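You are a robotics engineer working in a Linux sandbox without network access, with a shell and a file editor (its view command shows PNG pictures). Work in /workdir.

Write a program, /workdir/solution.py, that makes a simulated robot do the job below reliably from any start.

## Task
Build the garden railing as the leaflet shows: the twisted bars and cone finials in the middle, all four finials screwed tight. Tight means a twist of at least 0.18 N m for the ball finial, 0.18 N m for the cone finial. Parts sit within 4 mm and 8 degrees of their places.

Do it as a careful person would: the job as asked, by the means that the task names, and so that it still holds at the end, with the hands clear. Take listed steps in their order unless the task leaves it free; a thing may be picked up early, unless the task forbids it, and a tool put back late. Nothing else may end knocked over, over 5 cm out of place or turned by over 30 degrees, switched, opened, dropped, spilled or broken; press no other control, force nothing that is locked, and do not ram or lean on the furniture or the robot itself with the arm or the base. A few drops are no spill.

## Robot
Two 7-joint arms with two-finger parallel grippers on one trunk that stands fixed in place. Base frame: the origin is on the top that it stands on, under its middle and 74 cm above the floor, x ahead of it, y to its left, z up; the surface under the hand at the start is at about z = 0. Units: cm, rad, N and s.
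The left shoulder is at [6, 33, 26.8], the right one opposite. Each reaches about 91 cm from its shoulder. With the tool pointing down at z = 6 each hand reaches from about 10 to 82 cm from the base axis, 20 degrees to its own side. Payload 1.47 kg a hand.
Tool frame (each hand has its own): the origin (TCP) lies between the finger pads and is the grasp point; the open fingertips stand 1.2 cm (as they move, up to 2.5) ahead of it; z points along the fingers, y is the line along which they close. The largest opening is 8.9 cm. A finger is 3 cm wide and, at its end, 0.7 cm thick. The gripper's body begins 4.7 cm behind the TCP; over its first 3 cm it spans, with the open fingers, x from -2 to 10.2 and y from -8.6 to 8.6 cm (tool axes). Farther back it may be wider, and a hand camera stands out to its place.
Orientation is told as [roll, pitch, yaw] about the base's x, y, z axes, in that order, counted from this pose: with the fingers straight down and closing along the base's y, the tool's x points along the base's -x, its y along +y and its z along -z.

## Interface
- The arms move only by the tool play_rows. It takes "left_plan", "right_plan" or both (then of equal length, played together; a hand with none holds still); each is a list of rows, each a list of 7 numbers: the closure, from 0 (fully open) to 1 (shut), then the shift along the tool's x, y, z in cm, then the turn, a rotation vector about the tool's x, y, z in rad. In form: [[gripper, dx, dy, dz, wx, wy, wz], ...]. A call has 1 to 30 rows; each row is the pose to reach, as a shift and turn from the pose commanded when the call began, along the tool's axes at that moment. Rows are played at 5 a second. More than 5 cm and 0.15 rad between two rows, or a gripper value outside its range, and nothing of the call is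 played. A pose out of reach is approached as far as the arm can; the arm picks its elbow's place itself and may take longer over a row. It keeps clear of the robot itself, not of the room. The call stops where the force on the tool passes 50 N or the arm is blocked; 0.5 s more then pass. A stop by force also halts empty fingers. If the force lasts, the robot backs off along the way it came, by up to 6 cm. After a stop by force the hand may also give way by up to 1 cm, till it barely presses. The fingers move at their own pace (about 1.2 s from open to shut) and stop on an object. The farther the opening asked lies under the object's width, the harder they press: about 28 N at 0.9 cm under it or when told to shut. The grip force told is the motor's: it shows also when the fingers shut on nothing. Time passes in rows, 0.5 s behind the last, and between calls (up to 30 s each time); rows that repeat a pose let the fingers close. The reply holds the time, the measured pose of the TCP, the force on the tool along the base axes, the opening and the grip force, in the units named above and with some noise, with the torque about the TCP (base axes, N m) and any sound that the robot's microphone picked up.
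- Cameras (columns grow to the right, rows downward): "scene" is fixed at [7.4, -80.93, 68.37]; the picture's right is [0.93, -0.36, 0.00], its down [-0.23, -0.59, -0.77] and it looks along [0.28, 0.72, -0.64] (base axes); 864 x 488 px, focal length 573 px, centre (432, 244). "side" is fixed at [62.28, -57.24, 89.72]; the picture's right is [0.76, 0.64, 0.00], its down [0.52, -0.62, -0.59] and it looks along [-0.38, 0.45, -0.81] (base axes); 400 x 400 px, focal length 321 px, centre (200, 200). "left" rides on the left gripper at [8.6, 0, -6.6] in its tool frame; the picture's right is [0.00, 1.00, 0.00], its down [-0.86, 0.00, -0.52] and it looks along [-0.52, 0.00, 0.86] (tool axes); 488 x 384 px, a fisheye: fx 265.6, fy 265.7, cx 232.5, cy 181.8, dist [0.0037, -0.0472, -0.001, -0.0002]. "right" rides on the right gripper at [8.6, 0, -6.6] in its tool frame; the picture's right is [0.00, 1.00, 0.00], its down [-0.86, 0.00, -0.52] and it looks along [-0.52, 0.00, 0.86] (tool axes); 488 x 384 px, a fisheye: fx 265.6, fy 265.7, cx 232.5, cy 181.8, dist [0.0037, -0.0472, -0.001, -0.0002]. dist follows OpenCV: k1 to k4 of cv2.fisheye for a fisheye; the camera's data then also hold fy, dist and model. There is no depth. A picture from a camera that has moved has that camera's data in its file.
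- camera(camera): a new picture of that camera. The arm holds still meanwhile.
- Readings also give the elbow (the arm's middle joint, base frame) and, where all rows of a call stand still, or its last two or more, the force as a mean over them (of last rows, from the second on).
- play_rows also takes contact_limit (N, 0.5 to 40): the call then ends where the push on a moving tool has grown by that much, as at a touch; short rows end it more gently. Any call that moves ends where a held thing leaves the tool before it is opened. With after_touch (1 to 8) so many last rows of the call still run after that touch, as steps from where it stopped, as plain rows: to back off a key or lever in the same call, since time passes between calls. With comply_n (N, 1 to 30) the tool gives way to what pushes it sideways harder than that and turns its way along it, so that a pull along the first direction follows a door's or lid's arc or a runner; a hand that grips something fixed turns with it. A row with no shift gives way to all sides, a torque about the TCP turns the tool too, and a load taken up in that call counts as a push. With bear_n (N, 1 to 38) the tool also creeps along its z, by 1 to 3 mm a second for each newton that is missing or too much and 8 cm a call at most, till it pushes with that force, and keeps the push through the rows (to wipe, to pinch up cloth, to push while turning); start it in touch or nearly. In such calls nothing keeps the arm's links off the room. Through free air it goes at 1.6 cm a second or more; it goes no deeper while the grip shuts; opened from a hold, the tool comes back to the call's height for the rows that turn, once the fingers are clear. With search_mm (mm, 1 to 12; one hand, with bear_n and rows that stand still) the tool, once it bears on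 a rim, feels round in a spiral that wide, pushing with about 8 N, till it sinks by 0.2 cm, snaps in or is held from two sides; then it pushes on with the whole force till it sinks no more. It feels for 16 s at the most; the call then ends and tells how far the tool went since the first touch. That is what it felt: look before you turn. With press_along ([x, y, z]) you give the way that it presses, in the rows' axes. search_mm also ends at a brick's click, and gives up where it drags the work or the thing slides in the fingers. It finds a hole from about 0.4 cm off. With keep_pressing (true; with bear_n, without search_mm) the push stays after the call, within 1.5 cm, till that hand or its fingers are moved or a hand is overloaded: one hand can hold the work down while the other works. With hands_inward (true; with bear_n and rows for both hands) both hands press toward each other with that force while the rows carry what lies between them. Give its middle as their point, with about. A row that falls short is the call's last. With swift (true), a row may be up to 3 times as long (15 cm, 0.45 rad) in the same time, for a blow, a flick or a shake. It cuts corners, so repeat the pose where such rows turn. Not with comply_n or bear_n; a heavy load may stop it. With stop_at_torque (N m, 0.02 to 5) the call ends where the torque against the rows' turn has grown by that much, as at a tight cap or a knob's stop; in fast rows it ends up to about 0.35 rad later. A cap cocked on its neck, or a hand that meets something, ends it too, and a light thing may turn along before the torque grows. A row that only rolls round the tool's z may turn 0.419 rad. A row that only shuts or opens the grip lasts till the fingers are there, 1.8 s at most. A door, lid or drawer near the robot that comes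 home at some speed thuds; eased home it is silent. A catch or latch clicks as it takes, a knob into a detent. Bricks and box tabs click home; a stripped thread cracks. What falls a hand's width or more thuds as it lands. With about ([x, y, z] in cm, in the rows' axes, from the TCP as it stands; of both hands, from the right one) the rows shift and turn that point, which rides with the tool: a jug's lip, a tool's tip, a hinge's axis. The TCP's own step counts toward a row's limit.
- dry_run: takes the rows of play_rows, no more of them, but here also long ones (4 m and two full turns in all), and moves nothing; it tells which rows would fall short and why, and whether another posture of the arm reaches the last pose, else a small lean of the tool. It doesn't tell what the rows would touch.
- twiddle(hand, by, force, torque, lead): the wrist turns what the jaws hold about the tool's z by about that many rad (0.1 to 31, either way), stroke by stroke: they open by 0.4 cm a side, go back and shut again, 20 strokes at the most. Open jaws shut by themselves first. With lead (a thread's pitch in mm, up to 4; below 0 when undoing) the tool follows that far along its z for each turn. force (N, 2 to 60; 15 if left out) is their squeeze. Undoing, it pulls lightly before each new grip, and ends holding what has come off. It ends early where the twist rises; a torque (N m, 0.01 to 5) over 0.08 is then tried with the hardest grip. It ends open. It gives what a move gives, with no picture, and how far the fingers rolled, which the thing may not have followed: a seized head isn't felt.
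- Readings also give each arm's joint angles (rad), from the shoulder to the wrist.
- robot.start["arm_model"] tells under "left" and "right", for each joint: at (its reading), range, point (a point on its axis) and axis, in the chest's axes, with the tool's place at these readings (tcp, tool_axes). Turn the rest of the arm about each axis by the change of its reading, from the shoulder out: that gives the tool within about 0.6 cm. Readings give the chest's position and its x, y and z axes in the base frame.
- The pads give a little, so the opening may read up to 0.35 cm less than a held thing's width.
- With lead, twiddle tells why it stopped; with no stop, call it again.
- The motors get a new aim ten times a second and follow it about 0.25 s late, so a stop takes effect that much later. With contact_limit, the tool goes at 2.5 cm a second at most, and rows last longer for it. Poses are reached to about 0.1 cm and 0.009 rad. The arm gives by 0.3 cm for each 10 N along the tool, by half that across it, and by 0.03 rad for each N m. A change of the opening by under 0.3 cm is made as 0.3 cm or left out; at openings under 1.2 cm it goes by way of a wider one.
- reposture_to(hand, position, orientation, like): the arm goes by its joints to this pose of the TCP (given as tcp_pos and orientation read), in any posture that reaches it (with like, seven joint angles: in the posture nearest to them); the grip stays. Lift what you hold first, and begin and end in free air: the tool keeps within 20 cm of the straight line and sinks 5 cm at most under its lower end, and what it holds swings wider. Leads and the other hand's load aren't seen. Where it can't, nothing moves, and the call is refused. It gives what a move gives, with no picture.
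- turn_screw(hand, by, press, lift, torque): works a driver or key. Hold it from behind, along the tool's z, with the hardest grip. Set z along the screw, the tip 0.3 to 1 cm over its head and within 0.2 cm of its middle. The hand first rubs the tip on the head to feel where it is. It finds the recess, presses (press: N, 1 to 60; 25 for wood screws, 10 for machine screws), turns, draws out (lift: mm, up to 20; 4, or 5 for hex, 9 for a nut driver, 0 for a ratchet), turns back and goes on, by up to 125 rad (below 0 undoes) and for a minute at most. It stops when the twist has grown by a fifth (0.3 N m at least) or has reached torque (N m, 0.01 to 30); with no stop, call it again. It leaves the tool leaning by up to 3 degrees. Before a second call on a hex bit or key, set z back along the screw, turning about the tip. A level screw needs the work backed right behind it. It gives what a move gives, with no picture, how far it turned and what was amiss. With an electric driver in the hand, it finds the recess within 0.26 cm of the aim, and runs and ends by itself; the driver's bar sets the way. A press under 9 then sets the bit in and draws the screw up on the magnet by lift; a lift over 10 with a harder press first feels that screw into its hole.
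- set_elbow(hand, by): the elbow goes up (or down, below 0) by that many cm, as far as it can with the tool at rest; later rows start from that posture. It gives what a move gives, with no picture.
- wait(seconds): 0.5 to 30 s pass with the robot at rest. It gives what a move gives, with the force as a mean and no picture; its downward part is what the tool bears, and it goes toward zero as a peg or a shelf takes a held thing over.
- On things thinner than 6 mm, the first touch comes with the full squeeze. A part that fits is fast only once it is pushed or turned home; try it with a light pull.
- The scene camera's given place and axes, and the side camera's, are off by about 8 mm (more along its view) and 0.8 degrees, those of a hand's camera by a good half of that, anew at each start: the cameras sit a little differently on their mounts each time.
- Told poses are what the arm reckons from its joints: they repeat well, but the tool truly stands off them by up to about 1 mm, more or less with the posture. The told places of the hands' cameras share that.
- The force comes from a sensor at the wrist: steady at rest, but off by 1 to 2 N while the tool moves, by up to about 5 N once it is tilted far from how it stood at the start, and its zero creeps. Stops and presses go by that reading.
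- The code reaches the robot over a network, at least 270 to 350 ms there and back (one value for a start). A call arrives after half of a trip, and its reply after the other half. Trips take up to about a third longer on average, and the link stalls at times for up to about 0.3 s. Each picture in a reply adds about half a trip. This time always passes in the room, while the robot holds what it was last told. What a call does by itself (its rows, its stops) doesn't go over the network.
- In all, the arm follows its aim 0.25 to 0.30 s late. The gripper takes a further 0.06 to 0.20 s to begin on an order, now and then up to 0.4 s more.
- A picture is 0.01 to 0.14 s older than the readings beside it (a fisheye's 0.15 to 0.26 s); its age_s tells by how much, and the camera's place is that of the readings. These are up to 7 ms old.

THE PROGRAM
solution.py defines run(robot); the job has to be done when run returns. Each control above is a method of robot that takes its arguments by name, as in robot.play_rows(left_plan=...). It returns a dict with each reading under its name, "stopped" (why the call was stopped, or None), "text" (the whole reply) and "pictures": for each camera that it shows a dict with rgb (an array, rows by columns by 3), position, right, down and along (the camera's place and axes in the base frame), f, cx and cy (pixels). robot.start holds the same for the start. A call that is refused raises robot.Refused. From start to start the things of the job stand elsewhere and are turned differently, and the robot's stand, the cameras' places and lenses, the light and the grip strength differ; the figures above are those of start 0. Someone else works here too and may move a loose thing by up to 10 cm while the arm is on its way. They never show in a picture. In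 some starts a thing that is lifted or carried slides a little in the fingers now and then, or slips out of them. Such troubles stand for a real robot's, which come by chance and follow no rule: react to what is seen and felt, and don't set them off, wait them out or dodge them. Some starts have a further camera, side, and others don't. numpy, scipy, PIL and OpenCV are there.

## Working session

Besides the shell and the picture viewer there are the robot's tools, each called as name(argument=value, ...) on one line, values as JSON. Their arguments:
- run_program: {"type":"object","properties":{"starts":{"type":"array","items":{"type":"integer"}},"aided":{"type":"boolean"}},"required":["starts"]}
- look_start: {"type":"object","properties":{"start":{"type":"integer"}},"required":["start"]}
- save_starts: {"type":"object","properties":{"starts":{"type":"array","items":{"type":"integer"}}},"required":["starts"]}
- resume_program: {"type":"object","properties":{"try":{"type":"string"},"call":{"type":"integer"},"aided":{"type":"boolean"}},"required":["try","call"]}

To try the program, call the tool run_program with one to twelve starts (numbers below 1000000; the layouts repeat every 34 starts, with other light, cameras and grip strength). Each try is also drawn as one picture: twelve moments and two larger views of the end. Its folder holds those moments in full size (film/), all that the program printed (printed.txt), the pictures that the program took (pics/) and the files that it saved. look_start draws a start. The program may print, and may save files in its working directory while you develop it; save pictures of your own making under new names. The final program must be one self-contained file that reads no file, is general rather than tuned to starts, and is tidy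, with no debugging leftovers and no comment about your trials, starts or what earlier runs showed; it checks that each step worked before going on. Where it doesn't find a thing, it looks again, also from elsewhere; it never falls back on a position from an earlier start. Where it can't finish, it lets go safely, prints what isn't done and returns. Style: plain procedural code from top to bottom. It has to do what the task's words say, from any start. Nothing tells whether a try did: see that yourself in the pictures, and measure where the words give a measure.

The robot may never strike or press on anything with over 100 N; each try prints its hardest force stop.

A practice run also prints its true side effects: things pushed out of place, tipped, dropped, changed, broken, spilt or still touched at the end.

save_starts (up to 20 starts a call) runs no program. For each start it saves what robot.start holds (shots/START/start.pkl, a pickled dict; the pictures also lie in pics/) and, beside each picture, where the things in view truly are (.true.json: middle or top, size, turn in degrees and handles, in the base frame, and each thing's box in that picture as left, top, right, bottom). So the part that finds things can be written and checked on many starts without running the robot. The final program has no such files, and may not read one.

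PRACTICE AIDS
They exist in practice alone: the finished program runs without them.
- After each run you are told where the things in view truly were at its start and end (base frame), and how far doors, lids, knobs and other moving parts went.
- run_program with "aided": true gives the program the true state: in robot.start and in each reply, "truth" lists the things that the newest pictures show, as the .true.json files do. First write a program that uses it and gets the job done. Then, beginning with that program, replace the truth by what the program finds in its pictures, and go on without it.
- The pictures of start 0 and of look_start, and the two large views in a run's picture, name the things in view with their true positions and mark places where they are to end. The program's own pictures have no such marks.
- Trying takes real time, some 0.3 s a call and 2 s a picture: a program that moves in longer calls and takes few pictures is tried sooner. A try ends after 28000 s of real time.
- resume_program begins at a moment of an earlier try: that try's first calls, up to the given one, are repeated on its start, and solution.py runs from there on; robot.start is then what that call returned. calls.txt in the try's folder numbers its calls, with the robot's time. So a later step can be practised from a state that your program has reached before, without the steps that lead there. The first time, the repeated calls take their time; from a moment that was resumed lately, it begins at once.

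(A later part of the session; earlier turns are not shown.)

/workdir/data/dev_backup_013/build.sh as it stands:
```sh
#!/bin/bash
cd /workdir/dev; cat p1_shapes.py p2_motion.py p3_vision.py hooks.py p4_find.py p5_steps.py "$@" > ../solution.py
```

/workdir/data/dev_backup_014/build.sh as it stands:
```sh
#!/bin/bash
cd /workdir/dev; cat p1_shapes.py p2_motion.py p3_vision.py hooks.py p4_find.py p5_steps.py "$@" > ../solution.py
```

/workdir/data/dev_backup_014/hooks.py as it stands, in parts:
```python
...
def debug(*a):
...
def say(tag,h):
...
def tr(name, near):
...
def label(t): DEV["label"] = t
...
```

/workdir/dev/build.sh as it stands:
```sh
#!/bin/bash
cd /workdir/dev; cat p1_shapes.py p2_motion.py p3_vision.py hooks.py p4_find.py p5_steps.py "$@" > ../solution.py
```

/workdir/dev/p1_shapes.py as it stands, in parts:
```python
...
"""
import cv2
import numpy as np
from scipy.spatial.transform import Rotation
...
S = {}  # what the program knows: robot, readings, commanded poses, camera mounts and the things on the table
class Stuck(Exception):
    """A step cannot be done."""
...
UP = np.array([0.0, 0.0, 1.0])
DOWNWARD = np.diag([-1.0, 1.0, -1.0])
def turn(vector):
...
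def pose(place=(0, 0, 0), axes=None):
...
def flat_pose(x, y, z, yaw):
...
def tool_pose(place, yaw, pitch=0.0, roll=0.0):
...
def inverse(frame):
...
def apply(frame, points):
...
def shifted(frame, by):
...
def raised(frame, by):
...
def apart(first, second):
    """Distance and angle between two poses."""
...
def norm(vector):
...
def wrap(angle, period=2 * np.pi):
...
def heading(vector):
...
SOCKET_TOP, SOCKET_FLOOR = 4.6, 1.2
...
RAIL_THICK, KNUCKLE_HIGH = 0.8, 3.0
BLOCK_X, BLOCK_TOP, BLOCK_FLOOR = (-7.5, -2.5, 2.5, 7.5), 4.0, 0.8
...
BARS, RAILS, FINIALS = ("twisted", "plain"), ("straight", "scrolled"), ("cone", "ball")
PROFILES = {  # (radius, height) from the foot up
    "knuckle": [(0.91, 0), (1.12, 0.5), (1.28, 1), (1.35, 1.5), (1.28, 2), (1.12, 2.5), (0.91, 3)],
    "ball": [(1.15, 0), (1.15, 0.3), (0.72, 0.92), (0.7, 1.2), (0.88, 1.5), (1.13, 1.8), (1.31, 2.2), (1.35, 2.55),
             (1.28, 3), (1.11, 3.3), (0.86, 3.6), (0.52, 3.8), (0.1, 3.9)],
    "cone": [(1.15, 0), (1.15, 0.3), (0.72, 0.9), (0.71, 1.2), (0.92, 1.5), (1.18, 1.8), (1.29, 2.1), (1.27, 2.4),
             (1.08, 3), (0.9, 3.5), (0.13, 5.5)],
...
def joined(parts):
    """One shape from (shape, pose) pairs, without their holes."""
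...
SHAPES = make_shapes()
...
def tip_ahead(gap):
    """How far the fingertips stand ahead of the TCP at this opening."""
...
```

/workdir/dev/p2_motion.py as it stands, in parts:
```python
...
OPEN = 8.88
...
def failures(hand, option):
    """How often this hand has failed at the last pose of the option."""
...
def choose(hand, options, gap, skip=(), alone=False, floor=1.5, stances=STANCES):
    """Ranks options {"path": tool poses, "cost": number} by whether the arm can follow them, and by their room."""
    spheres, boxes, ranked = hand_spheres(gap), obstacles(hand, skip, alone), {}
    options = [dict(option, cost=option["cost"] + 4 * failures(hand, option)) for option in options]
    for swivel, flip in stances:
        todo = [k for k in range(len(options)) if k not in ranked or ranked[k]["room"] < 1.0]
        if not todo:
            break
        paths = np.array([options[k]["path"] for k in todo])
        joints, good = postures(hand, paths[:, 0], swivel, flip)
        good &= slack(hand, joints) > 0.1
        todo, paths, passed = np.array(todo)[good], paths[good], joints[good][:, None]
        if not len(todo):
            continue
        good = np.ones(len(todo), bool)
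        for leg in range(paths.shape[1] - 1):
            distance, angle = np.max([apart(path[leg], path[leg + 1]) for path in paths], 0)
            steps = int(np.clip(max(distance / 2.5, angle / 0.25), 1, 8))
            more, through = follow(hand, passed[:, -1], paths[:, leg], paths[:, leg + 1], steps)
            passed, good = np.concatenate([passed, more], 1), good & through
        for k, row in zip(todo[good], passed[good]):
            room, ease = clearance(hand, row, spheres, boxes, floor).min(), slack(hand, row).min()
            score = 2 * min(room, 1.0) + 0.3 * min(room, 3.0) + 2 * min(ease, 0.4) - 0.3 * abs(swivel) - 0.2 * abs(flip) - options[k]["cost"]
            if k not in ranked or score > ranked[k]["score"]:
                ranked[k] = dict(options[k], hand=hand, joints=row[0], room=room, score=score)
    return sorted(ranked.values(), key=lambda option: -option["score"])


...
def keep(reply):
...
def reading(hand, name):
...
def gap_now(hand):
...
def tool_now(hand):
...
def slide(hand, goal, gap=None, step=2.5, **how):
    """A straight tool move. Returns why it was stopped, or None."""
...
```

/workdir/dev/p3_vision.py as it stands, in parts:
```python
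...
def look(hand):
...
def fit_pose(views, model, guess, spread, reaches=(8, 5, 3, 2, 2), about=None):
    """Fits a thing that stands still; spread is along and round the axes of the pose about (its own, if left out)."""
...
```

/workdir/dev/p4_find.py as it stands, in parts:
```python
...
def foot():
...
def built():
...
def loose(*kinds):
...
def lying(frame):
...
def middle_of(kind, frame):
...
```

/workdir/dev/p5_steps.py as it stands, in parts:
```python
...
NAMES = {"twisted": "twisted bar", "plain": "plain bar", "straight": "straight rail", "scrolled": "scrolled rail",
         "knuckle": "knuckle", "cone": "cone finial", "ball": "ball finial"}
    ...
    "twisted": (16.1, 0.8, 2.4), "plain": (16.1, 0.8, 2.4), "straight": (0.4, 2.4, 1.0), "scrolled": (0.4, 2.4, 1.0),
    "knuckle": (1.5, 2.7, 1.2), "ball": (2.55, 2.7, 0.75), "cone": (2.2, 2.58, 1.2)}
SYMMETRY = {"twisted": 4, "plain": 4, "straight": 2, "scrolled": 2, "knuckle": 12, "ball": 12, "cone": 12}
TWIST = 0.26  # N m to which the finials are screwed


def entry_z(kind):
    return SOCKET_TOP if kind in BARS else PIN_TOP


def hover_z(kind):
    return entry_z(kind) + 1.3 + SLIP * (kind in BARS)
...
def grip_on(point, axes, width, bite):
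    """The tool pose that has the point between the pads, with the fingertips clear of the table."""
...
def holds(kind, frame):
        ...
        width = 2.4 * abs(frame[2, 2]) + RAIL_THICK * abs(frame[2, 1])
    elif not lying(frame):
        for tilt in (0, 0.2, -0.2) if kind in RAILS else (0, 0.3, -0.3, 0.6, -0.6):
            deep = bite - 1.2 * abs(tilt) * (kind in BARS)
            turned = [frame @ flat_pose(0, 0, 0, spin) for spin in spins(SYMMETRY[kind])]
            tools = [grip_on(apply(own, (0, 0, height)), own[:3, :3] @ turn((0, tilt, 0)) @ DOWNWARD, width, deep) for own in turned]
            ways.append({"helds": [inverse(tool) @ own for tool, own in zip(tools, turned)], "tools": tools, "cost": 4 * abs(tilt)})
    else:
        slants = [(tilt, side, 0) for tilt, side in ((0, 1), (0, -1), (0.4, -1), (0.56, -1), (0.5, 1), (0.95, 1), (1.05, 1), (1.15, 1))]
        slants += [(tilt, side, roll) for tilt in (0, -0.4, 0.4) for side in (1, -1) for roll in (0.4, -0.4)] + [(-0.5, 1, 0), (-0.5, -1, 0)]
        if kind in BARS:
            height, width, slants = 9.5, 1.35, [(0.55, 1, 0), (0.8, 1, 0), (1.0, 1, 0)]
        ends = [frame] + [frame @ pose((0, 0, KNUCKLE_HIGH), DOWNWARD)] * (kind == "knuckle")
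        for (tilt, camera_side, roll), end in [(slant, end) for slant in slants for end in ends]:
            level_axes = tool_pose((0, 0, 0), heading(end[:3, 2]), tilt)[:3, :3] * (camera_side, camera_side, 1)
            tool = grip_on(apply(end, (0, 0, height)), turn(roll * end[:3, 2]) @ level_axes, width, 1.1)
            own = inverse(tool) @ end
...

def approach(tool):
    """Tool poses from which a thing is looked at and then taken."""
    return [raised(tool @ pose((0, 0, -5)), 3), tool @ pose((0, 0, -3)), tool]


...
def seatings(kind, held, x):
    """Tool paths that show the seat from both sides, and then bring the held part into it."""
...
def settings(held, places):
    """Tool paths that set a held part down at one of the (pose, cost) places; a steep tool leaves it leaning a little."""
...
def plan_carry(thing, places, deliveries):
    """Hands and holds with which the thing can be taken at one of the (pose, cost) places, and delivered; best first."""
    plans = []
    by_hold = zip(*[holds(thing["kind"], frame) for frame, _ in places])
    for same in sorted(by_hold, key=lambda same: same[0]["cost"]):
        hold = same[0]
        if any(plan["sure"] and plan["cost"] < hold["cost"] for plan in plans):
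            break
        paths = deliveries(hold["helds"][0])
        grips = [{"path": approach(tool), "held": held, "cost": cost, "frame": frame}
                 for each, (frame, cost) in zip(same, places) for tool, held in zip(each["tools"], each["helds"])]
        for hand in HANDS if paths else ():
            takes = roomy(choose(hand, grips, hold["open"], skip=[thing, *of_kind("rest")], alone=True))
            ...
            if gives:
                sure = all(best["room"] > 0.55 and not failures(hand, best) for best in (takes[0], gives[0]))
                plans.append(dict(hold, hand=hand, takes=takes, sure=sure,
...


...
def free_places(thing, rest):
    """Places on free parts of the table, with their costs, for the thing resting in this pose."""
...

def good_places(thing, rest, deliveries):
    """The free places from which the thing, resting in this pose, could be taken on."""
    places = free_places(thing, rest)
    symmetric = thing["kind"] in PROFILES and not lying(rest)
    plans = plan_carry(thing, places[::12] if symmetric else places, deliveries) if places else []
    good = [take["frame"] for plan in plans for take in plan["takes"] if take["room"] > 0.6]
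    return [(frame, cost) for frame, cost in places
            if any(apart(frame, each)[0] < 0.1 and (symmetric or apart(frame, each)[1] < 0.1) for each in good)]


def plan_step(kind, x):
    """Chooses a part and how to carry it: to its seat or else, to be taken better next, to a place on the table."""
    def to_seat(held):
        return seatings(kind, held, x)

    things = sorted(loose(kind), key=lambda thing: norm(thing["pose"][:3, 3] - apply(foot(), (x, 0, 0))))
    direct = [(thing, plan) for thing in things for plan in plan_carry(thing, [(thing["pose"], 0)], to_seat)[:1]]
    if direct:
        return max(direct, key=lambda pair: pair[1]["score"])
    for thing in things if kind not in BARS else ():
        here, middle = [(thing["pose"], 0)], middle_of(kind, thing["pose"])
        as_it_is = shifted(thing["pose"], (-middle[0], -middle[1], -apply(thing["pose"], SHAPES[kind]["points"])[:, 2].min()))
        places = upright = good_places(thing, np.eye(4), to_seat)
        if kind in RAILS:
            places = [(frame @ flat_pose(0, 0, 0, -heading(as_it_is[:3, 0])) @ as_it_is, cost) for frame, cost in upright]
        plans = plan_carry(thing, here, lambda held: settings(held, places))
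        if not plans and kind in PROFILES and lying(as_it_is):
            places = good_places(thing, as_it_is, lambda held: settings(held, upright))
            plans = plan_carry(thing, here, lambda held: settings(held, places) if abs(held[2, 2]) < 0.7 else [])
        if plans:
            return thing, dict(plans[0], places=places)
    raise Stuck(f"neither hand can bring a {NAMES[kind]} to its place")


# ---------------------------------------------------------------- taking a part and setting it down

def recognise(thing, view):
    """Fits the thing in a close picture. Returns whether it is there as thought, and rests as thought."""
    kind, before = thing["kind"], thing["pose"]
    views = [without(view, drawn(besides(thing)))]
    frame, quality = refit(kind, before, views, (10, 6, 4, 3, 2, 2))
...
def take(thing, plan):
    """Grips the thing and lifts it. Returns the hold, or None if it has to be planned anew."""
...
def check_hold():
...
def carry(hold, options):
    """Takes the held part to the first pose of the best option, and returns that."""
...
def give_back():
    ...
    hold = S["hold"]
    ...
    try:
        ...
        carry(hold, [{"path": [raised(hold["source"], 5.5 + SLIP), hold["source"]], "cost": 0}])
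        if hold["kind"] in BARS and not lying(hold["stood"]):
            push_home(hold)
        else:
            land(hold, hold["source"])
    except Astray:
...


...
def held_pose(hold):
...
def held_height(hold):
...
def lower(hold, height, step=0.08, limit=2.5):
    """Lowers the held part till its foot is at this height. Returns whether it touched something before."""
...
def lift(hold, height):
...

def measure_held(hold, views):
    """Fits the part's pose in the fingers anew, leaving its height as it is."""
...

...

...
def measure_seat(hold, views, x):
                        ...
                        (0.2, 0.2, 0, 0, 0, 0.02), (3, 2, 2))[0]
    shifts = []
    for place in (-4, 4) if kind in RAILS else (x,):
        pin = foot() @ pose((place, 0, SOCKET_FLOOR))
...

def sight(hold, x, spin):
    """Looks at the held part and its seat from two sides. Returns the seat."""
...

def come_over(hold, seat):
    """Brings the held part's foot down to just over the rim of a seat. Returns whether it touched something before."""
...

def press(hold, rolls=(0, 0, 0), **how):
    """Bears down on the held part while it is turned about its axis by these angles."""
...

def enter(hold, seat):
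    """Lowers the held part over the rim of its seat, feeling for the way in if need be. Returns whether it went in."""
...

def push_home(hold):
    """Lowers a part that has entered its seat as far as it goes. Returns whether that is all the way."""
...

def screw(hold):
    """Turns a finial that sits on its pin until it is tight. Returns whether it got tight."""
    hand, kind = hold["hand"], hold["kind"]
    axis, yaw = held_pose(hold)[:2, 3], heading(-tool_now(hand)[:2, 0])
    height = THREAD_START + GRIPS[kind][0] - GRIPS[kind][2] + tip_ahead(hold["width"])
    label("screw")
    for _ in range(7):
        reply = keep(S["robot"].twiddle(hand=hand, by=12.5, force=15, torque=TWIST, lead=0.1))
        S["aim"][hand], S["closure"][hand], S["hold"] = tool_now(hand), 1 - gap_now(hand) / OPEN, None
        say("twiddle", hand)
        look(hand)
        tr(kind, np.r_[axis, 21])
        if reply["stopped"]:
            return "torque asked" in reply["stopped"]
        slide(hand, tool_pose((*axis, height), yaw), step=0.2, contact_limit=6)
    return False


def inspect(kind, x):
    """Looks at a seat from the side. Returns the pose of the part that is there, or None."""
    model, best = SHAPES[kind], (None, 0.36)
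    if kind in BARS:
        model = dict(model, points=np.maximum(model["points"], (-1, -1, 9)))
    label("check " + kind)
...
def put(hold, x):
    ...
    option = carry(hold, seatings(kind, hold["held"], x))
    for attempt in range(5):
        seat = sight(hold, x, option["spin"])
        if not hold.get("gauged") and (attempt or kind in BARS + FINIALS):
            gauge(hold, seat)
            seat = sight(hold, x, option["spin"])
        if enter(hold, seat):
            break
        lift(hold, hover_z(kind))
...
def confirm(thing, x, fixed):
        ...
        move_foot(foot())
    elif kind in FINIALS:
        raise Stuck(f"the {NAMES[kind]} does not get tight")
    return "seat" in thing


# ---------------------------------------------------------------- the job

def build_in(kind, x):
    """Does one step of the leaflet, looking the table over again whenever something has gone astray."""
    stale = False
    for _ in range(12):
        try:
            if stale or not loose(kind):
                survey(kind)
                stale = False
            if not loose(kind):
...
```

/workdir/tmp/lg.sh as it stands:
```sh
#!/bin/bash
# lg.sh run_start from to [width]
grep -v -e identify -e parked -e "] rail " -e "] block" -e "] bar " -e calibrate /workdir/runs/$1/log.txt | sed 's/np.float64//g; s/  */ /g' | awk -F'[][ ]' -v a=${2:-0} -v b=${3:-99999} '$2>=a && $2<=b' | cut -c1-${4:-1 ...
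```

```bash
cd /workdir; cat tmp/t5.py; python tmp/t5.py 2>&1 | tail -50; tmp/lg.sh 014_start139 150 520 150
```

```text
import re,pickle,glob
T=pickle.load(open('data/truth.pkl','rb'))
for f in sorted(glob.glob('runs/014_start*/log.txt')):
    s=int(re.search(r'start(\d+)',f).group(1)); tr=T[s%34]
    fy=[t['yaw'] for t in tr if t['name']=='foot rail'][0]
    print(s)
    L=open(f).read().split('\n'); first=False; out=[]
    for i,l in enumerate(L):
        if ' grip ' in l: first=True; ori=re.findall(r'\[([^\]]*)\]',l)[2]
        if ' over ' in l and 'TRUE' in L[i+1] and ' bar ' in L[i+1]:
            ov=re.search(r'over \[(.*)\]',l).group(1); yaw,tilt=L[i+1].split()[-2:]
            j=next(k for k in range(i,len(L)) if '] in ' in L[k]); v=float(L[j].split()[3])
            if first: print('   ',L[i+1].split()[3][:2],'over',ov,'spin',(float(yaw)-fy+45)%90-45,'tilt',tilt,'in',v,'pitch',ori.split(',')[1], 'F',re.search(r'F (\[[^\]]*\])',L[j]).group(1))
            first=False
136
    tw over 0.003 0.04  spin 0.0 tilt 0 in -0.83 pitch  0.011 F [0.0, -0.2, -1.2]
    tw over -0.066 -0.001 spin 0.0 tilt 0 in -0.77 pitch  -0.016 F [0.3, 0.3, -0.9]
    pl over  0.04  -0.048 spin 1.0 tilt 1 in -0.78 pitch  0.007 F [0.3, -0.2, -1.4]
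    pl over -0.008 -0.095 spin 0.0 tilt 0 in -0.74 pitch  0.003 F [0.3, -0.4, -1.2]
137
    tw over 0.018 0.032 spin 0.0 tilt 2 in -0.81 pitch  0.002 F [-0.4, -0.2, -1.8]
    tw over 0.07  0.033 spin 0.0 tilt 0 in -0.25 pitch  -0.002 F [-0.7, -0.1, -1.5]
    pl over -0.025 -0.022 spin 0.0 tilt 0 in -0.73 pitch  0.006 F [-0.3, -0.5, -1.9]
    pl over -0.015  0.084 spin 0.0 tilt 0 in -0.81 pitch  0.002 F [-0.3, -0.4, -1.6]
139
    tw over -0.039 -0.037 spin 0.0 tilt 0 in -0.01 pitch  0.006 F [0.5, -0.2, -1.9]
    tw over -0.044 -0.049 spin 0.0 tilt 0 in -0.01 pitch  0.002 F [0.7, -0.2, -1.9]
140
    tw over 0.02  0.003 spin 0.0 tilt 1 in -0.77 pitch  0.011 F [-0.4, 0.2, -1.2]
    tw over -0.014 -0.076 spin 0.0 tilt 0 in -0.18 pitch  0.005 F [0.2, 0.4, -1.5]
    pl over -0.019 -0.008 spin 0.0 tilt 1 in -0.78 pitch  0.004 F [0.0, 0.4, -1.8]
    pl over 0.022 0.061 spin 1.0 tilt 1 in -0.8 pitch  0.008 F [-0.6, 0.2, -2.1]
141
    tw over -0.006 -0.028 spin 0.0 tilt 2 in -0.76 pitch  0.009 F [0.0, -0.2, -1.8]
    tw over  0.009 -0.009 spin 0.0 tilt 0 in -0.78 pitch  -0.012 F [-0.6, -0.2, -1.7]
    pl over  0.039 -0.044 spin 2.0 tilt 1 in -0.82 pitch  0.009 F [-0.8, -0.1, -2.1]
    pl over 0.018 0.012 spin 0.0 tilt 1 in -0.78 pitch  0.0 F [-1.1, 0.3, -2.0]
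144
    tw over -0.005 -0.042 spin 0.0 tilt 1 in -0.03 pitch  -0.007 F [0.0, -0.1, -1.7]
    tw over  0.021 -0.026 spin 0.0 tilt 1 in -0.79 pitch  0.009 F [0.2, 0.3, -1.2]
    tw over 0.002 0.06  spin 0.0 tilt 0 in 0.13 pitch  0.674 F [-0.5, 0.1, 0.5]
153
    tw over -0.045 -0.012 spin 0.0 tilt 1 in -0.76 pitch  -0.012 F [0.2, 0.3, -1.3]
    tw over -0.001 -0.011 spin 0.0 tilt 0 in -0.88 pitch  0.3 F [-0.3, 0.7, -1.7]
    pl over -0.024 -0.033 spin 0.0 tilt 1 in -0.01 pitch  0.012 F [-0.1, -0.1, -1.4]
    pl over  0.025 -0.018 spin 0.0 tilt 0 in -0.82 pitch  0.305 F [0.4, 0.3, -1.8]
158
    tw over  0.    -0.037 spin 0.0 tilt 1 in -0.84 pitch  0.001 F [0.1, -0.3, -1.6]
    tw over -0.005 -0.028 spin 0.0 tilt 0 in -0.88 pitch  -0.012 F [-0.1, -0.2, -1.0]
    pl over -0.016 -0.011 spin 0.0 tilt 3 in -0.01 pitch  0.011 F [0.5, -0.5, -1.6]
    pl over -0.02   0.085 spin 0.0 tilt 1 in -0.83 pitch  -0.003 F [0.4, -0.4, -2.0]
[154 p24] held twisted [ 0.088 -0.114 0. 0.001 -0.011 0. ] 0.83
[154 p24] held twisted [ 0.088 -0.114 0. 0.001 -0.011 0. ] 0.83
[154 p24] railing [ 0.035 -0.014] 0.9
[163 p24] over [-0.061 0.057]
[166 p24] MOVE [17.9, -8.9, 20.8] [-0.004, 0.012, 1.646] F [0.5, 0.1, -1.9] gap 0.81
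[166 p24] gauge 0.04 [ 0.5 0.1 -1.9]
[175 p26] held twisted [ 0.058 0.001 0. 0.001 0.001 -0. ] 0.85
[175 p26] held twisted [ 0.058 0.001 0. 0.001 0.001 -0. ] 0.85
[175 p26] railing [-0.006 0.024] 0.94
[184 p26] over [-0.039 -0.037]
[184 p26] TRUE twisted bar [19.0, -8.9, 14.5] [4.9, 24.0] 94.0 0
[186 p26] MOVE [19.01, -8.85, 20.79] [0.004, 0.009, 1.642] F [0.5, -0.2, -1.9] gap 0.81
[186 p26] in -0.01 [19.01, -8.85, 20.79] [0.004, 0.009, 1.642] F [0.5, -0.2, -1.9] gap 0.81
[195 p26] MOVE [18.8, -8.83, 17.38] [-0.011, 0.016, 1.64] F [0.5, -0.1, -2.0] gap 0.81 the left tool went since the first touch: [-0.21, 0.08, -3.4] s
[195 p26] press 1.18 [18.8, -8.83, 17.38] [-0.011, 0.016, 1.64] F [0.5, -0.1, -2.0] gap 0.81 the left tool went since the first touch: [-0.21, 0.08, -
[197 p26] down -0.01 [18.82, -8.85, 17.39] [-0.011, 0.016, 1.64] F [0.6, 0.1, -2.3] gap 0.81
[202 p27] railing [0.035 0.019] 0.83
[202 p27] check twisted [((-0.09), 0.67), ((0.3), 0.56), ((1.43), 0.4), ((2.01), 0.45), ((2.2), 0.4), ((3.23), 0.22)]
[202 p27] TRUE twisted bar [19.0, -8.7, 10.7] [1.2, 20.2] 94.0 0
[202 p27] PLAN twisted 4.0 left 7.2 0 False [43.985 17.825 0.8 ]
[210 p28] refit twisted [-0.049 -0.021 -0. ] 0.0 0.89 1
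[213 p28] TRUE twisted bar [43.9, 17.8, 10.3] [0.8, 19.8] -96.0 0
[219 p28] grip [43.94, 17.81, 17.06] [0.003, 0.002, -1.681] F [0.3, -0.2, 0.2] gap 0.81
[236 p30] held twisted [ 0.096 -0.127 0. 0.004 -0.008 0. ] 0.79
[236 p30] held twisted [ 0.096 -0.127 0. 0.004 -0.008 0. ] 0.79
[236 p30] railing [-0.016 -0.023] 0.86
[245 p30] over [-0.004 0.035]
[247 p30] MOVE [25.88, -8.23, 20.89] [-0.005, 0.009, 1.646] F [0.6, 0.0, -2.0] gap 0.81
[247 p30] gauge 0.03 [ 0.6 0. -2. ]
[256 p32] held twisted [ 0.06 -0.004 0. 0. -0.001 0. ] 0.84
[256 p32] held twisted [ 0.06 -0.004 0. 0. -0.001 0. ] 0.84
[256 p32] railing [-0.013 0.005] 0.91
[264 p32] over [-0.044 -0.049]
[264 p32] TRUE twisted bar [19.0, -8.7, 10.7] [1.2, 20.2] 94.0 0
[267 p32] MOVE [26.8, -8.23, 20.88] [-0.005, 0.009, 1.646] F [0.7, -0.2, -1.9] gap 0.81
[267 p32] in -0.01 [26.8, -8.23, 20.88] [-0.005, 0.009, 1.646] F [0.7, -0.2, -1.9] gap 0.81
[284 p32] press 4.51 [26.86, -7.99, 20.8] [0.002, 0.014, 1.627] F [-0.1, -0.1, 3.4] gap 0.81 the left tool went since the first touch: [-0.01, 0.32, -
[293 p34] held twisted [0.179 0.005 0. 0.001 0.033 0. ] 0.78
[293 p34] held twisted [0.179 0.005 0. 0.001 0.033 0. ] 0.78
[293 p34] railing [0. 0.012] 0.92
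[302 p34] over [0.057 0.051]
[302 p34] TRUE twisted bar [19.0, -8.7, 10.7] [1.2, 20.2] 94.0 0
[304 p34] in -0.08 [26.79, -8.5, 20.8] [-0.007, -0.031, 1.66] F [0.8, -0.2, -1.9] gap 0.81
[322 p34] press 4.45 [26.8, -8.32, 20.73] [-0.01, -0.026, 1.641] F [0.2, 0.2, 3.0] gap 0.81 the left tool went since the first touch: [0.0, 0.24, -0.0
[330 p36] held twisted [ 0.21 0.001 0. -0.002 0.032 0. ] 0.66
[330 p36] held twisted [ 0.21 0.001 0. -0.002 0.032 0. ] 0.66
[330 p36] railing [0.004 0.004] 0.89
[339 p36] over [-0.01 0.03]
[339 p36] TRUE twisted bar [19.0, -8.7, 10.7] [1.2, 20.2] 94.0 0
[342 p36] in -0.11 [26.85, -8.72, 20.75] [-0.004, -0.065, 1.665] F [0.7, -0.3, -2.0] gap 0.81
[359 p36] press 4.42 [26.57, -8.81, 20.68] [-0.01, -0.05, 1.646] F [1.8, -0.6, 3.7] gap 0.81 the left tool went since the first touch: [-0.3, -0.01, -
[367 p38] held twisted [-0.049 0.032 0. -0.012 0.003 0. ] 0.69
[367 p38] held twisted [-0.049 0.032 0. -0.012 0.003 0. ] 0.69
[367 p38] railing [0.011 0.012] 0.91
[376 p38] over [0.039 0.024]
[376 p38] TRUE twisted bar [19.0, -8.7, 10.7] [1.2, 20.2] 94.0 0
[379 p38] in -0.18 [26.99, -8.66, 20.68] [0.014, -0.066, 1.662] F [0.5, -0.3, -2.1] gap 0.81
[397 p38] press 4.34 [26.84, -8.68, 20.6] [0.009, -0.068, 1.648] F [1.7, 0.4, 2.8] gap 0.81 the left tool went since the first touch: [-0.2, 0.05, -0.
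[405 p40] held twisted [-0.187 0.015 0. -0.001 -0.005 0. ] 0.73
[405 p40] held twisted [-0.187 0.015 0. -0.001 -0.005 0. ] 0.73
[405 p40] railing [ 0.007 -0.002] 0.92
[414 p40] over [-0.018 0.003]
[414 p40] TRUE twisted bar [19.0, -8.7, 10.7] [1.2, 20.2] 94.0 0
[417 p40] in -0.23 [27.06, -8.45, 20.63] [0.016, -0.06, 1.658] F [0.4, -0.2, -2.0] gap 0.81
[434 p40] press 4.35 [26.82, -8.54, 20.61] [0.012, -0.052, 1.642] F [1.0, -0.8, 2.0] gap 0.81 the left tool went since the first touch: [-0.28, 0.0, -
[436 p40] ASTRAY the twisted bar does not go in
[453 p40] MOVE [43.91, 17.8, 19.99] [0.004, 0.0, -1.684] F [0.4, 0.0, -1.7] gap 0.81
[453 p40] down 2.53 [43.91, 17.8, 19.99] [0.004, 0.0, -1.684] F [0.4, 0.0, -1.7] gap 0.81
[470 p40] press 3.73 [44.16, 17.8, 19.98] [-0.002, 0.003, -1.698] F [-0.4, 0.3, 3.4] gap 0.81 the left tool went since the first touch: [0.16, 0.05, 0
[472 p40] MOVE [44.11, 17.79, 19.98] [0.0, 0.005, -1.682] F [0.0, 0.0, 1.1] gap 0.81
[472 p40] down 2.53 [44.11, 17.79, 19.98] [0.0, 0.005, -1.682] F [0.0, 0.0, 1.1] gap 0.81
[475 p40] press 3.73 [44.15, 17.71, 19.98] [-0.002, 0.005, -1.681] F [-1.0, 0.2, 4.2] gap 0.81
[476 p40] MOVE [44.17, 17.72, 19.98] [-0.002, 0.005, -1.681] F [-0.6, 0.0, 0.9] gap 0.81
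[476 p40] down 2.53 [44.17, 17.72, 19.98] [-0.002, 0.005, -1.681] F [-0.6, 0.0, 0.9] gap 0.81
[518 p48] railing [-0.06 -0.048] 0.91
[518 p48] lying bar [66.5 3.5] 0.9 twisted 0.44 0.3
[518 p48] lying bar [49. 21.5] 2.0 twisted 0.6 0.41
[518 p48] lying bar [ -9.5 -56. ] 4.8 twisted 0.0 0.14
[518 p48] lying bar [68. 4.5] 4.8 twisted 0.3 0.45
[518 p48] lying bar [ 77. -52.] 4.8 twisted 0.14 0.45
[518 p48] short of ['twisted']
```

```bash
cd /workdir; python - <<'E'
s=open('dev/p5_steps.py').read()
def rep(a,b,n=1):
    global s
    assert s.count(a)==n,(a,s.count(a))
    s=s.replace(a,b)
rep('''"knuckle": (1.5, 2.7, 1.2), "ball": (2.55, 2.7, 0.75)''','''"knuckle": (1.5, 2.7, 1.2), "ball": (2.55, 2.7, 0.65)''')
rep('''TWIST = 0.26  # N m to which the finials are screwed
''','''TWIST = 0.26  # N m to which the finials are screwed
TURNING_TIPS = {"cone": 21.0, "ball": 21.9}  # height of the fingertips while they screw; at a ball they pass over the scroll
SLANTS = [  # grips on a lying round part: (tilt along it, side of the camera, roll round it, skew in plan, cost)
    *[(tilt, side, 0, 0, 0) for tilt, side in ((0, 1), (0, -1), (0.4, -1), (0.56, -1), (0.5, 1), (0.95, 1), (1.05, 1), (1.15, 1))],
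    *[(tilt, side, roll, skew, 1 + 4 * abs(roll) + 3 * abs(skew))
      for tilt, side, roll, skew in product((0, 0.55, -0.55), (1, -1), (0, 0.35, -0.35, 0.55, -0.55), (0, 0.6, -0.6))
      if tilt < 0 or roll or skew]]
''')
a=s.index('        slants = [(tilt, side, 0)'); b=s.index('def approach(tool)')
s=s[:a]+'''        slants = SLANTS
        if kind in BARS:
            height, width, slants = 9.5, 1.35, [(tilt, 1, 0, 0, 0) for tilt in (0.55, 0.8, 1.0)]
        for tilt, side, roll, skew, cost in slants:
            for end in [frame, frame @ pose((0, 0, KNUCKLE_HIGH), DOWNWARD)][:1 + (kind == "knuckle" and not cost)]:
                point = apply(end, (0, 0, height))
                end = pose(point, turn(skew * UP) @ end[:3, :3]) @ pose((0, 0, -height))
                level_axes = tool_pose((0, 0, 0), heading(end[:3, 2]), tilt)[:3, :3] * (side, side, 1)
                tool = grip_on(point, turn(roll * end[:3, 2]) @ level_axes, width, 1.1)
                own = inverse(tool) @ end
                spin = heading(own[1, :2]) - np.pi / 2
                ways.append({"helds": [own @ flat_pose(0, 0, 0, spin - wrap(spin, np.pi / 2) * (kind in BARS))], "tools": [tool],
                             "cost": cost, "skew": skew})
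    return [dict(way, kind=kind, height=height, width=width, open=width + play_room, cost=way["cost"] + extra)
            for play_room, extra in ((2.6, 0), (1.3, 3)) for way in ways if not (extra and way.get("skew"))]


'''+s[b:]
rep('''sure = all(best["room"] > 0.55 and not failures(hand, best) for best in (takes[0], gives[0]))''',
    '''sure = all(best["room"] > 0.55 and not best["flip"] and not failures(hand, best) for best in (takes[0], gives[0]))''')
# seat for finials
a=s.index('    shifts = []\n    for place in'); b=s.index('def sight(')
s=s[:a]+'''    if kind in FINIALS:
        top = joined([(SHAPES[thing["kind"]], thing["seat"]) for thing in built() if thing["kind"] not in BARS])
        found, quality = fit_pose(views, top, foot(), (0.15, 0.15, 0, 0, 0, 0.01), (3, 2, 2))
        debug("top", (inverse(foot()) @ found)[:2, 3], round(quality, 2))
        return found
    shifts = []
    for place in (-4, 4) if kind in RAILS else (x,):
        pin = foot() @ pose((place, 0, SOCKET_FLOOR))
        found, quality = fit_pose(views, SHAPES["pin"], pin, (0.15, 0.15, 0, 0, 0, 0), (4, 3, 2, 2))
        debug("pin", (inverse(pin) @ found)[:2, 3], round(quality, 2))
        shifts += [found[:3, 3] - pin[:3, 3]] * (quality > 0.4)
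    return shifted(foot(), np.mean(shifts, 0)) if shifts else foot()


'''+s[b:]
a=s.index('def come_over('); b=s.index('def press(')
s=s[:a]+'''def come_over(hold, seat, entry):
    """Brings the held part's foot down to just over the rim of a seat. Returns whether it touched something before."""
    hand = hold["hand"]
    slide(hand, raised(seat, max(held_height(hold), entry + 1.3) - seat[2, 3]) @ inverse(hold["held"]))
    for height, step in ((entry + 0.9, 0.2), (entry + 0.3, 0.1)):
        if shift_to(hold, seat[:2, 3], height, step):
            return True
    debug("over", (inverse(seat) @ held_pose(hold))[:2, 3])
    return False


def gauge(hold, seat):
    """Touches the rim of the seat with the part, a little off its middle, to learn how low the part is in the fingers."""
    hand, entry = hold["hand"], entry_z(hold["kind"])
    across = S["aim"][hand][:3, 1]
    aside = across * np.copysign(0.9 if hold["kind"] in BARS else 0.6, across @ (foot() - seat)[:3, 3])
    if come_over(hold, shifted(seat, aside), entry):
        lift(hold, held_height(hold) + 0.5)
    if lower(hold, min(held_height(hold) - 1.0, entry - 0.6), 0.06, 2):
        slid = held_height(hold) - entry
        debug("gauge", round(slid, 2), reading(hand, "contact_force"))
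        hold.update(held=shifted(hold["held"], -slid * tool_now(hand)[2, :3]), gauged=True)
    lift(hold, hover_z(hold["kind"]))


'''+s[b:]
rep('''def measure_held(''','''def shift_to(hold, spot, height, step=0.1):
    """Shifts the held part till its foot is over the spot at this height. Returns whether it touched something before."""
    miss = np.r_[spot, height] - held_pose(hold)[:3, 3]
    touched = slide(hold["hand"], shifted(S["aim"][hold["hand"]], miss), step=step, contact_limit=3)
    check_hold()
    return bool(touched)


def measure_held(''')
a=s.index('def enter('); b=s.index('def push_home(')
s=s[:a]+'''def hop_in(hold, seat, entry):
    """Sets a bar's end lightly on one spot after another, the likeliest first, till it goes into the hole."""
    spots = np.stack(np.meshgrid(*[np.linspace(-0.4, 0.4, 33)] * 2), -1)
    chance = sum(weight * np.exp(-0.5 * (spots ** 2).sum(2) / spread ** 2) for weight, spread in ((1, 0.07), (0.06, 0.16)))
    for _ in range(14):
        if entry - 0.45 < held_height(hold) < entry - 0.15:
            lower(hold, entry - 0.8, limit=5)
        if held_height(hold) < entry - 0.45:
            return
        chance[abs(spots - (inverse(seat) @ held_pose(hold))[:2, 3]).max(2) < 0.06] *= 0.1
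        aim = spots[np.unravel_index(cv2.blur(chance, (5, 5)).argmax(), chance.shape)]
        chance[abs(spots - aim).max(2) < 0.06] *= 0.6
        lift(hold, entry + 0.8)
        shift_to(hold, apply(seat, (*aim, 0))[:2], entry + 0.3)
        lower(hold, entry - 0.8)
        debug("hop", aim, (inverse(seat) @ held_pose(hold))[:2, 3], round(held_height(hold) - entry, 2))


def enter(hold, seat, entry):
    """Lowers the held part over the rim of its seat, feeling for the way in if need be. Returns whether it went in."""
    kind = hold["kind"]
    inside = entry - (0.11 if kind in FINIALS else 0.45)
    early = come_over(hold, seat, entry)
    tr(kind, seat[:3, 3])
    if not early:
        lower(hold, entry - 0.8, 0.06 if kind in FINIALS else 0.08)
    say(f"in {held_height(hold) - entry:.2f}", hold["hand"])
    if early or held_height(hold) > entry + 0.3:
        hold["gauged"] = False
        return False
    if kind in BARS:
        hop_in(hold, seat, entry)
    elif held_height(hold) > inside:
        press(hold, search_mm=3)
    return held_height(hold) < inside


'''+s[b:]
a=s.index('def screw('); b=s.index('def inspect(')
s=s[:a]+'''def screw(hold):
    """Turns a finial that sits on its pin until it twice resists the full twist. Returns whether it did."""
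    hand, kind, stops = hold["hand"], hold["kind"], 0
    axis, yaw = held_pose(hold)[:2, 3], heading(-tool_now(hand)[:2, 0])
    height = TURNING_TIPS[kind] + tip_ahead(hold["width"])
    label("screw")
    for _ in range(16):
        reply = keep(S["robot"].twiddle(hand=hand, by=6.2, force=15, torque=TWIST, lead=0.1))
        S["aim"][hand], S["closure"][hand], S["hold"] = tool_now(hand), 1 - gap_now(hand) / OPEN, None
        say("twiddle", hand)
        look(hand)
        tr(kind, np.r_[axis, 21])
        if reply["stopped"] and "torque asked" not in reply["stopped"]:
            return False
        stops = stops + 1 if reply["stopped"] else 0
        if stops == 2:
            return True
        slide(hand, tool_pose((*axis, height + 0.3), yaw), step=0.2, contact_limit=6)
        slide(hand, raised(S["aim"][hand], height + 0.08 * stops - tool_now(hand)[2, 3]), step=0.1, contact_limit=6)
    return False


'''+s[b:]
rep('''    for attempt in range(5):
        seat = sight(hold, x, option["spin"])
        if not hold''','''    for attempt in range(5):
        before = foot()
        seat = sight(hold, x, option["spin"])
        if apart(before, foot())[0] > 1.5:
            option = carry(hold, seatings(kind, hold["held"], x))
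            continue
        if not hold''')
rep('''        if enter(hold, seat):
            break''','''        seat = seat @ flat_pose(0, 0, 0, (0, 0, 0.07, -0.07, 0)[attempt] * (kind in BARS))
        if enter(hold, seat, entry_z(kind)):
            break''')
rep('''        if hold["kind"] in BARS and not lying(hold["stood"]):
            push_home(hold)
        else:''','''        if hold["kind"] in BARS and not lying(hold["stood"]):
            enter(hold, hold["stood"], BLOCK_TOP)
            lower(hold, BLOCK_FLOOR - 0.4, 0.2, 5)
        else:''')
rep("    for _ in range(12):\n        try:","    for _ in range(20):\n        try:")
open('dev/p5_steps.py','w').write(s)
s=open('dev/p1_shapes.py').read()
rep('"""\nimport cv2','"""\nfrom itertools import product\n\nimport cv2')
open('dev/p1_shapes.py','w').write(s)
s=open('dev/p2_motion.py').read()
rep('''            score = 2 * min(room, 1.0) + 0.3 * min(room, 3.0) + 2 * min(ease, 0.4) - 0.3 * abs(swivel) - 0.2 * abs(flip) - options[k]["cost"]
            if k not in ranked or score > ranked[k]["score"]:
                ranked[k] = dict(options[k], hand=hand, joints=row[0], room=room, score=score)''',
'''            score = 2 * min(room, 1.0) + 0.3 * min(room, 3.0) + 2 * min(ease, 0.4) - 20 * (room <= 0)
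            score -= 0.3 * abs(swivel) + 2 * abs(flip) + options[k]["cost"]
            if k not in ranked or score > ranked[k]["score"]:
                ranked[k] = dict(options[k], hand=hand, joints=row[0], room=room, score=score, flip=flip)''')
open('dev/p2_motion.py','w').write(s)
E
(timeout 550 python tmp/plan_all.py flip 'range(0,17)' > tmp/o1.txt 2>&1 &) ; timeout 570 python tmp/plan_all.py flip 'range(17,34)' > tmp/o2.txt 2>&1; sleep 5; cat tmp/o1.txt tmp/o2.txt
```

```text
0 l l l l | l | l l lt rt | r | l0.5^r l^l | l^r lttt^lF 29
1 l l l l | r | l r l0.8t rt | r | rtt^l l0.8tt^l | r0.3 ltt^r 24
2 l l l l | r | l r r r | r | rtt^l ltt^l | ltttt^l ltt^r 27
3 l l l r | r | l r ltt r0.5tt | r | l l^l | l^l l^r 29
4 l l l r | r | l r r rt | r | ltt^l ltttt^l | r l^r 20
5 l l l l | l | l l rt r0.3tt | l0.2 | l0.5^l l0.0^l | l0.3F l0.6tttt^lF 28
6 l l l l | r | r lt rt rtt | r>r | l0.4^l l0.7tt^r | l l^r 25
7 rt r r l | r | r r r r | r | l^r lt>r0.5F^r | r r 18
8 l l r l | r | l r lt rtt | l | ltt^l ltt^l | lF ltt^r 30
9 l l l l | r | l r lt r0.7t | r | lF l0.8tt^l | ltt^l r>l^lF 42
10 l l l l | l | l r rt rtt | r | lttttF^l l0.4tttttt^l | rtt^l l^l 30
11 l l l l | r | r r l0.5 rtt | r | l^l l^l | r l^l 24
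12 l l l l | l0.2 | l lt rt rtt | r | lF^l l0.6ttt^l | l lF 26
13 l l l l | r | l r rt rtt | r | ltt^l l0.4ttttt^l | ltttt^r rtt^l 34
14 l l l l | r | l r rt ltt | r | rtt^l l0.0ttttt^l | r lt>l0.5^r 42
15 l l l l | r | r r rt r0.8tt | r | l0.1tt^r0.3 ltt>l^l | l l 32
16 l l l l | r | l r r r | r | l0.1tttttF^l l0.1^r | l^r l^l 20
17 r rt lt rt | l | l l lt lt | lF | l r0.6tt^l | rt^l l^l 26
18 l l l r | r | l r r r0.3tt | r | l rt^l | l0.6^l lF^l 30
19 l l l l | r | l r lt rt | r | r l0.5F | lF l0.1^l 20
20 l l l l | l | l r rt ltt | l | l l0.5tt^l | r0.6 ltttt^l 30
21 l l l l | r | l rt rt r0.4tt | r | l0.1F lttttF^l | r0.2 l^l 25
22 l r l r | r | r r rt r0.1tt | r | l^l l0.7tt^l | l l^r 25
23 l l r l | r | r r l rtt | r | l^l lttttt^l | lF^r l^l 31
24 l l l l | r | l r rt ltt | r | l l0.5tt^l | lF l^r 28
25 l l l l | l | l l l l0.2t | l>l | l l | l lF 26
26 l l l l | r | l r rt rtt | r | r>l^r ltt^r | l l0.1ttt^l 36
27 l r l r | l | r r r rt | l | lF ltt^r | l r 13
28 l l l l | l | l lt lt rtt | r | lttttt^l ltt^r | lF ltt^l 33
29 l l l l | r | l l r r | r | l0.4tttt^l ltt^l | l l 17
30 l l l r | r | rt rt r0.7t rtt | r | l0.4tt^l ltt^l | l^l l^r0.8 37
31 l l l l | l | r r lt rt | l | ltt^r ltt^r | l0.4tttt>ltt^r r^r 55
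32 l l l l | l | l lt rt l0.5t | r | l0.7tt^l lt>r^r | l l0.7F 36
33 l l l l | r | r r rt r0.6tt | r | l>l^l l^l | l rt>l^r 47
```

```bash
cd /workdir; python - <<'E'
s=open('dev/p5_steps.py').read()
a=s.index('def good_places('); b=s.index('# ---------------------------------------------------------------- taking a part')
s=s[:a]+'''def good_places(thing, rest, deliveries):
    """The free places from which the thing, resting in this pose, is best taken on, and the least score of doing so."""
    places = free_places(thing, rest)
    symmetric = thing["kind"] in PROFILES and not lying(rest)
    plans = plan_carry(thing, [(frame, 0) for frame, _ in places[::12 if symmetric else 1]], deliveries) if places else []
    least = plans[0]["score"] - 1 if plans else -np.inf
    good = [take["frame"] for plan in plans for take in plan["takes"] if plan["score"] - plan["takes"][0]["score"] + take["score"] > least]
    return [(frame, cost) for frame, cost in places
            if any(apart(frame, each)[0] < 0.1 and (symmetric or apart(frame, each)[1] < 0.1) for each in good)], least


def plan_stopover(thing, to_seat, to_beat):
    """Plans that put the thing down where it is taken on better: upright or, if that is awkward, lying as it does."""
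    kind, here, middle = thing["kind"], [(thing["pose"], 0)], middle_of(thing["kind"], thing["pose"])
    as_it_is = shifted(thing["pose"], (-middle[0], -middle[1], -apply(thing["pose"], SHAPES[kind]["points"])[:, 2].min()))
    upright, then = good_places(thing, np.eye(4), to_seat)
    if kind in RAILS:
        upright = [(frame @ flat_pose(0, 0, 0, -heading(as_it_is[:3, 0])) @ as_it_is, cost) for frame, cost in upright]
    plans = [dict(plan, places=upright, score=min(plan["score"], then) - 1.5)
             for plan in plan_carry(thing, here, lambda held: settings(held, upright))[:1]]
    if kind in PROFILES and lying(as_it_is) and max([to_beat] + [plan["score"] for plan in plans]) < 2:
        places, next_then = good_places(thing, as_it_is, lambda held: settings(held, upright))
        plans += [dict(plan, places=places, score=min(plan["score"], min(next_then, then) - 1.5) - 1.5)
                  for plan in plan_carry(thing, here, lambda held: settings(held, places) if abs(held[2, 2]) < 0.7 else [])[:1]]
    return plans


def plan_step(kind, x):
    """Chooses a part and how to carry it: to its seat or else, to be taken better next, to a place on the table."""
    def to_seat(held):
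        return seatings(kind, held, x)

    things = sorted(loose(kind), key=lambda thing: norm(thing["pose"][:3, 3] - apply(foot(), (x, 0, 0))))
    plans = [(thing, plan) for thing in things for plan in plan_carry(thing, [(thing["pose"], 0)], to_seat)[:1]]
    for thing in things if kind not in BARS else ():
        to_beat = max([plan["score"] for _, plan in plans], default=-np.inf)
        if to_beat < 3:
            plans += [(thing, plan) for plan in plan_stopover(thing, to_seat, to_beat)]
    if not plans:
        raise Stuck(f"neither hand can bring a {NAMES[kind]} to its place")
    return max(plans, key=lambda pair: pair[1]["score"])


'''+s[b:]
open('dev/p5_steps.py','w').write(s)
s=open('tmp/plan_all.py').read()
s=s.replace("""{'t'*int(plan['cost'])}{'F'*bool(abs(tk['joints'][4])>1.7)}\"""","""{'t'*int(plan['cost'])}{'F'*bool(tk['flip'])}{'(%.0f)'%plan['score']*bool(plan['score']<3)}\"""")
open('tmp/plan_all.py','w').write(s)
E
(timeout 1100 python tmp/plan_all.py flip 'range(0,17)' > tmp/o1.txt 2>&1 &) ; timeout 570 python tmp/plan_all.py flip 'range(17,34)' > tmp/o2.txt 2>&1; sleep 5; cat tmp/o1.txt tmp/o2.txt
```

```text
0 l l l l | l | l l lt rt | r | l(3)^l l0.5(3)^r | l(3)^r ltt(1)>l(3)^l 52
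1 l l l l | r | l r l0.8t rt | r | ltt(1)>l^l l(1)>r(3)^l | lt(3)^l ltt(2)^r 75
2 l l l l | r | l r r r | r | ltt(2)^l l(1)>r^l | ltt(3)^l lt(1)>l(3)^r 73
3 l l l r | r | l r ltt(2) r0.5tt(0)^r | r | l l^l | l(3)^l l(2)^r 43
4 l l l r | r | l r r rt | r | lt(1)>l^l l(1)>l^l | r l(2)^r 55
5 l l l l | l | l l rt r0.3tt(-0) | l0.2 | l0.5(2)^l l0.0(1)^l | l0.8t(3)^l lt(1)>l(3)^l 80
6 l l l l | r | r lt rt rtt(2) | r>r | l0.4(2)^l l0.7tt(1)>l^r | l l(2)^r 51
7 rt r r l | r | r r r r | r | l^r lt(1)>r0.5(3)^r | r r 20
8 l l r l | r | l r lt rtt(2) | l | ltt(2)^l l(1)>l^l | rt(3)^l ltt(2)^r 53
9 l l l l | r | l r lt r0.7t(2) | r | ltt(2)^l l(1)>r^l | ltt(2)^l r(1)>l(3)^l 64
17 r rt lt rt | l | l l lt lt | lF(1) | l l(2)>l^l | rt(3)^l l(2)^l 37
18 l l l r | r | l r r r0.3tt(0) | r | l rt^l | l0.6(2)^l lt(1)>l(2)^l 52
19 l l l l | r | l r lt rt | r | r l0.6t(2)^l | ltt(2)^l l0.1(2)^l 65
20 l l l l | l | l r rt ltt(2) | l | l l(2)>l^l | r0.6 l(1)>l(3)^l 54
21 l l l l | r | l rt rt r0.4tt(1) | r | ltt(2)^l l(1)>r(3)^l | l(2)^r lt(3)^l 58
22 l r l r | r | r r rt r0.1tt(-1) | r | l^l l0.6t(1)>l^l | l l(2)^r 44
23 l l r l | r | r r l rtt(2) | r | l^l lt(1)>l^l | l(2)^l r(1)>l(3)^l 74
24 l l l l | r | l r rt ltt(2) | r | l ltt(1)>l^l | l(3)^l rt(3)^r 52
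25 l l l l | l | l l l l0.2t(1) | l>l | l l | l lt(3)^l 36
26 l l l l | r | l r rt rtt(2) | r | ltt(2)^l r(1)>l^r | l r(1)>l(3)^r 57
27 l r l r | l | r r r rt(3) | l | lt^l l(1)>r^r | l r 28
```

```bash
cd /workdir; pkill -f plan_all; cat tmp/o1.txt | tail -7; dev/build.sh; python tmp/lint.py; python -c "import ast;ast.parse(open('solution.py').read())"
```

```text
3 l l l r | r | l r ltt(2) r0.5tt(0)^r | r | l l^l | l(3)^l l(2)^r 43
4 l l l r | r | l r r rt | r | lt(1)>l^l l(1)>l^l | r l(2)^r 55
5 l l l l | l | l l rt r0.3tt(-0) | l0.2 | l0.5(2)^l l0.0(1)^l | l0.8t(3)^l lt(1)>l(3)^l 80
6 l l l l | r | r lt rt rtt(2) | r>r | l0.4(2)^l l0.7tt(1)>l^r | l l(2)^r 51
7 rt r r l | r | r r r r | r | l^r lt(1)>r0.5(3)^r | r r 20
8 l l r l | r | l r lt rtt(2) | l | ltt(2)^l l(1)>l^l | rt(3)^l ltt(2)^r 53
9 l l l l | r | l r lt r0.7t(2) | r | ltt(2)^l l(1)>r^l | ltt(2)^l r(1)>l(3)^l 64
unused [] longest 282 lines 2019
```

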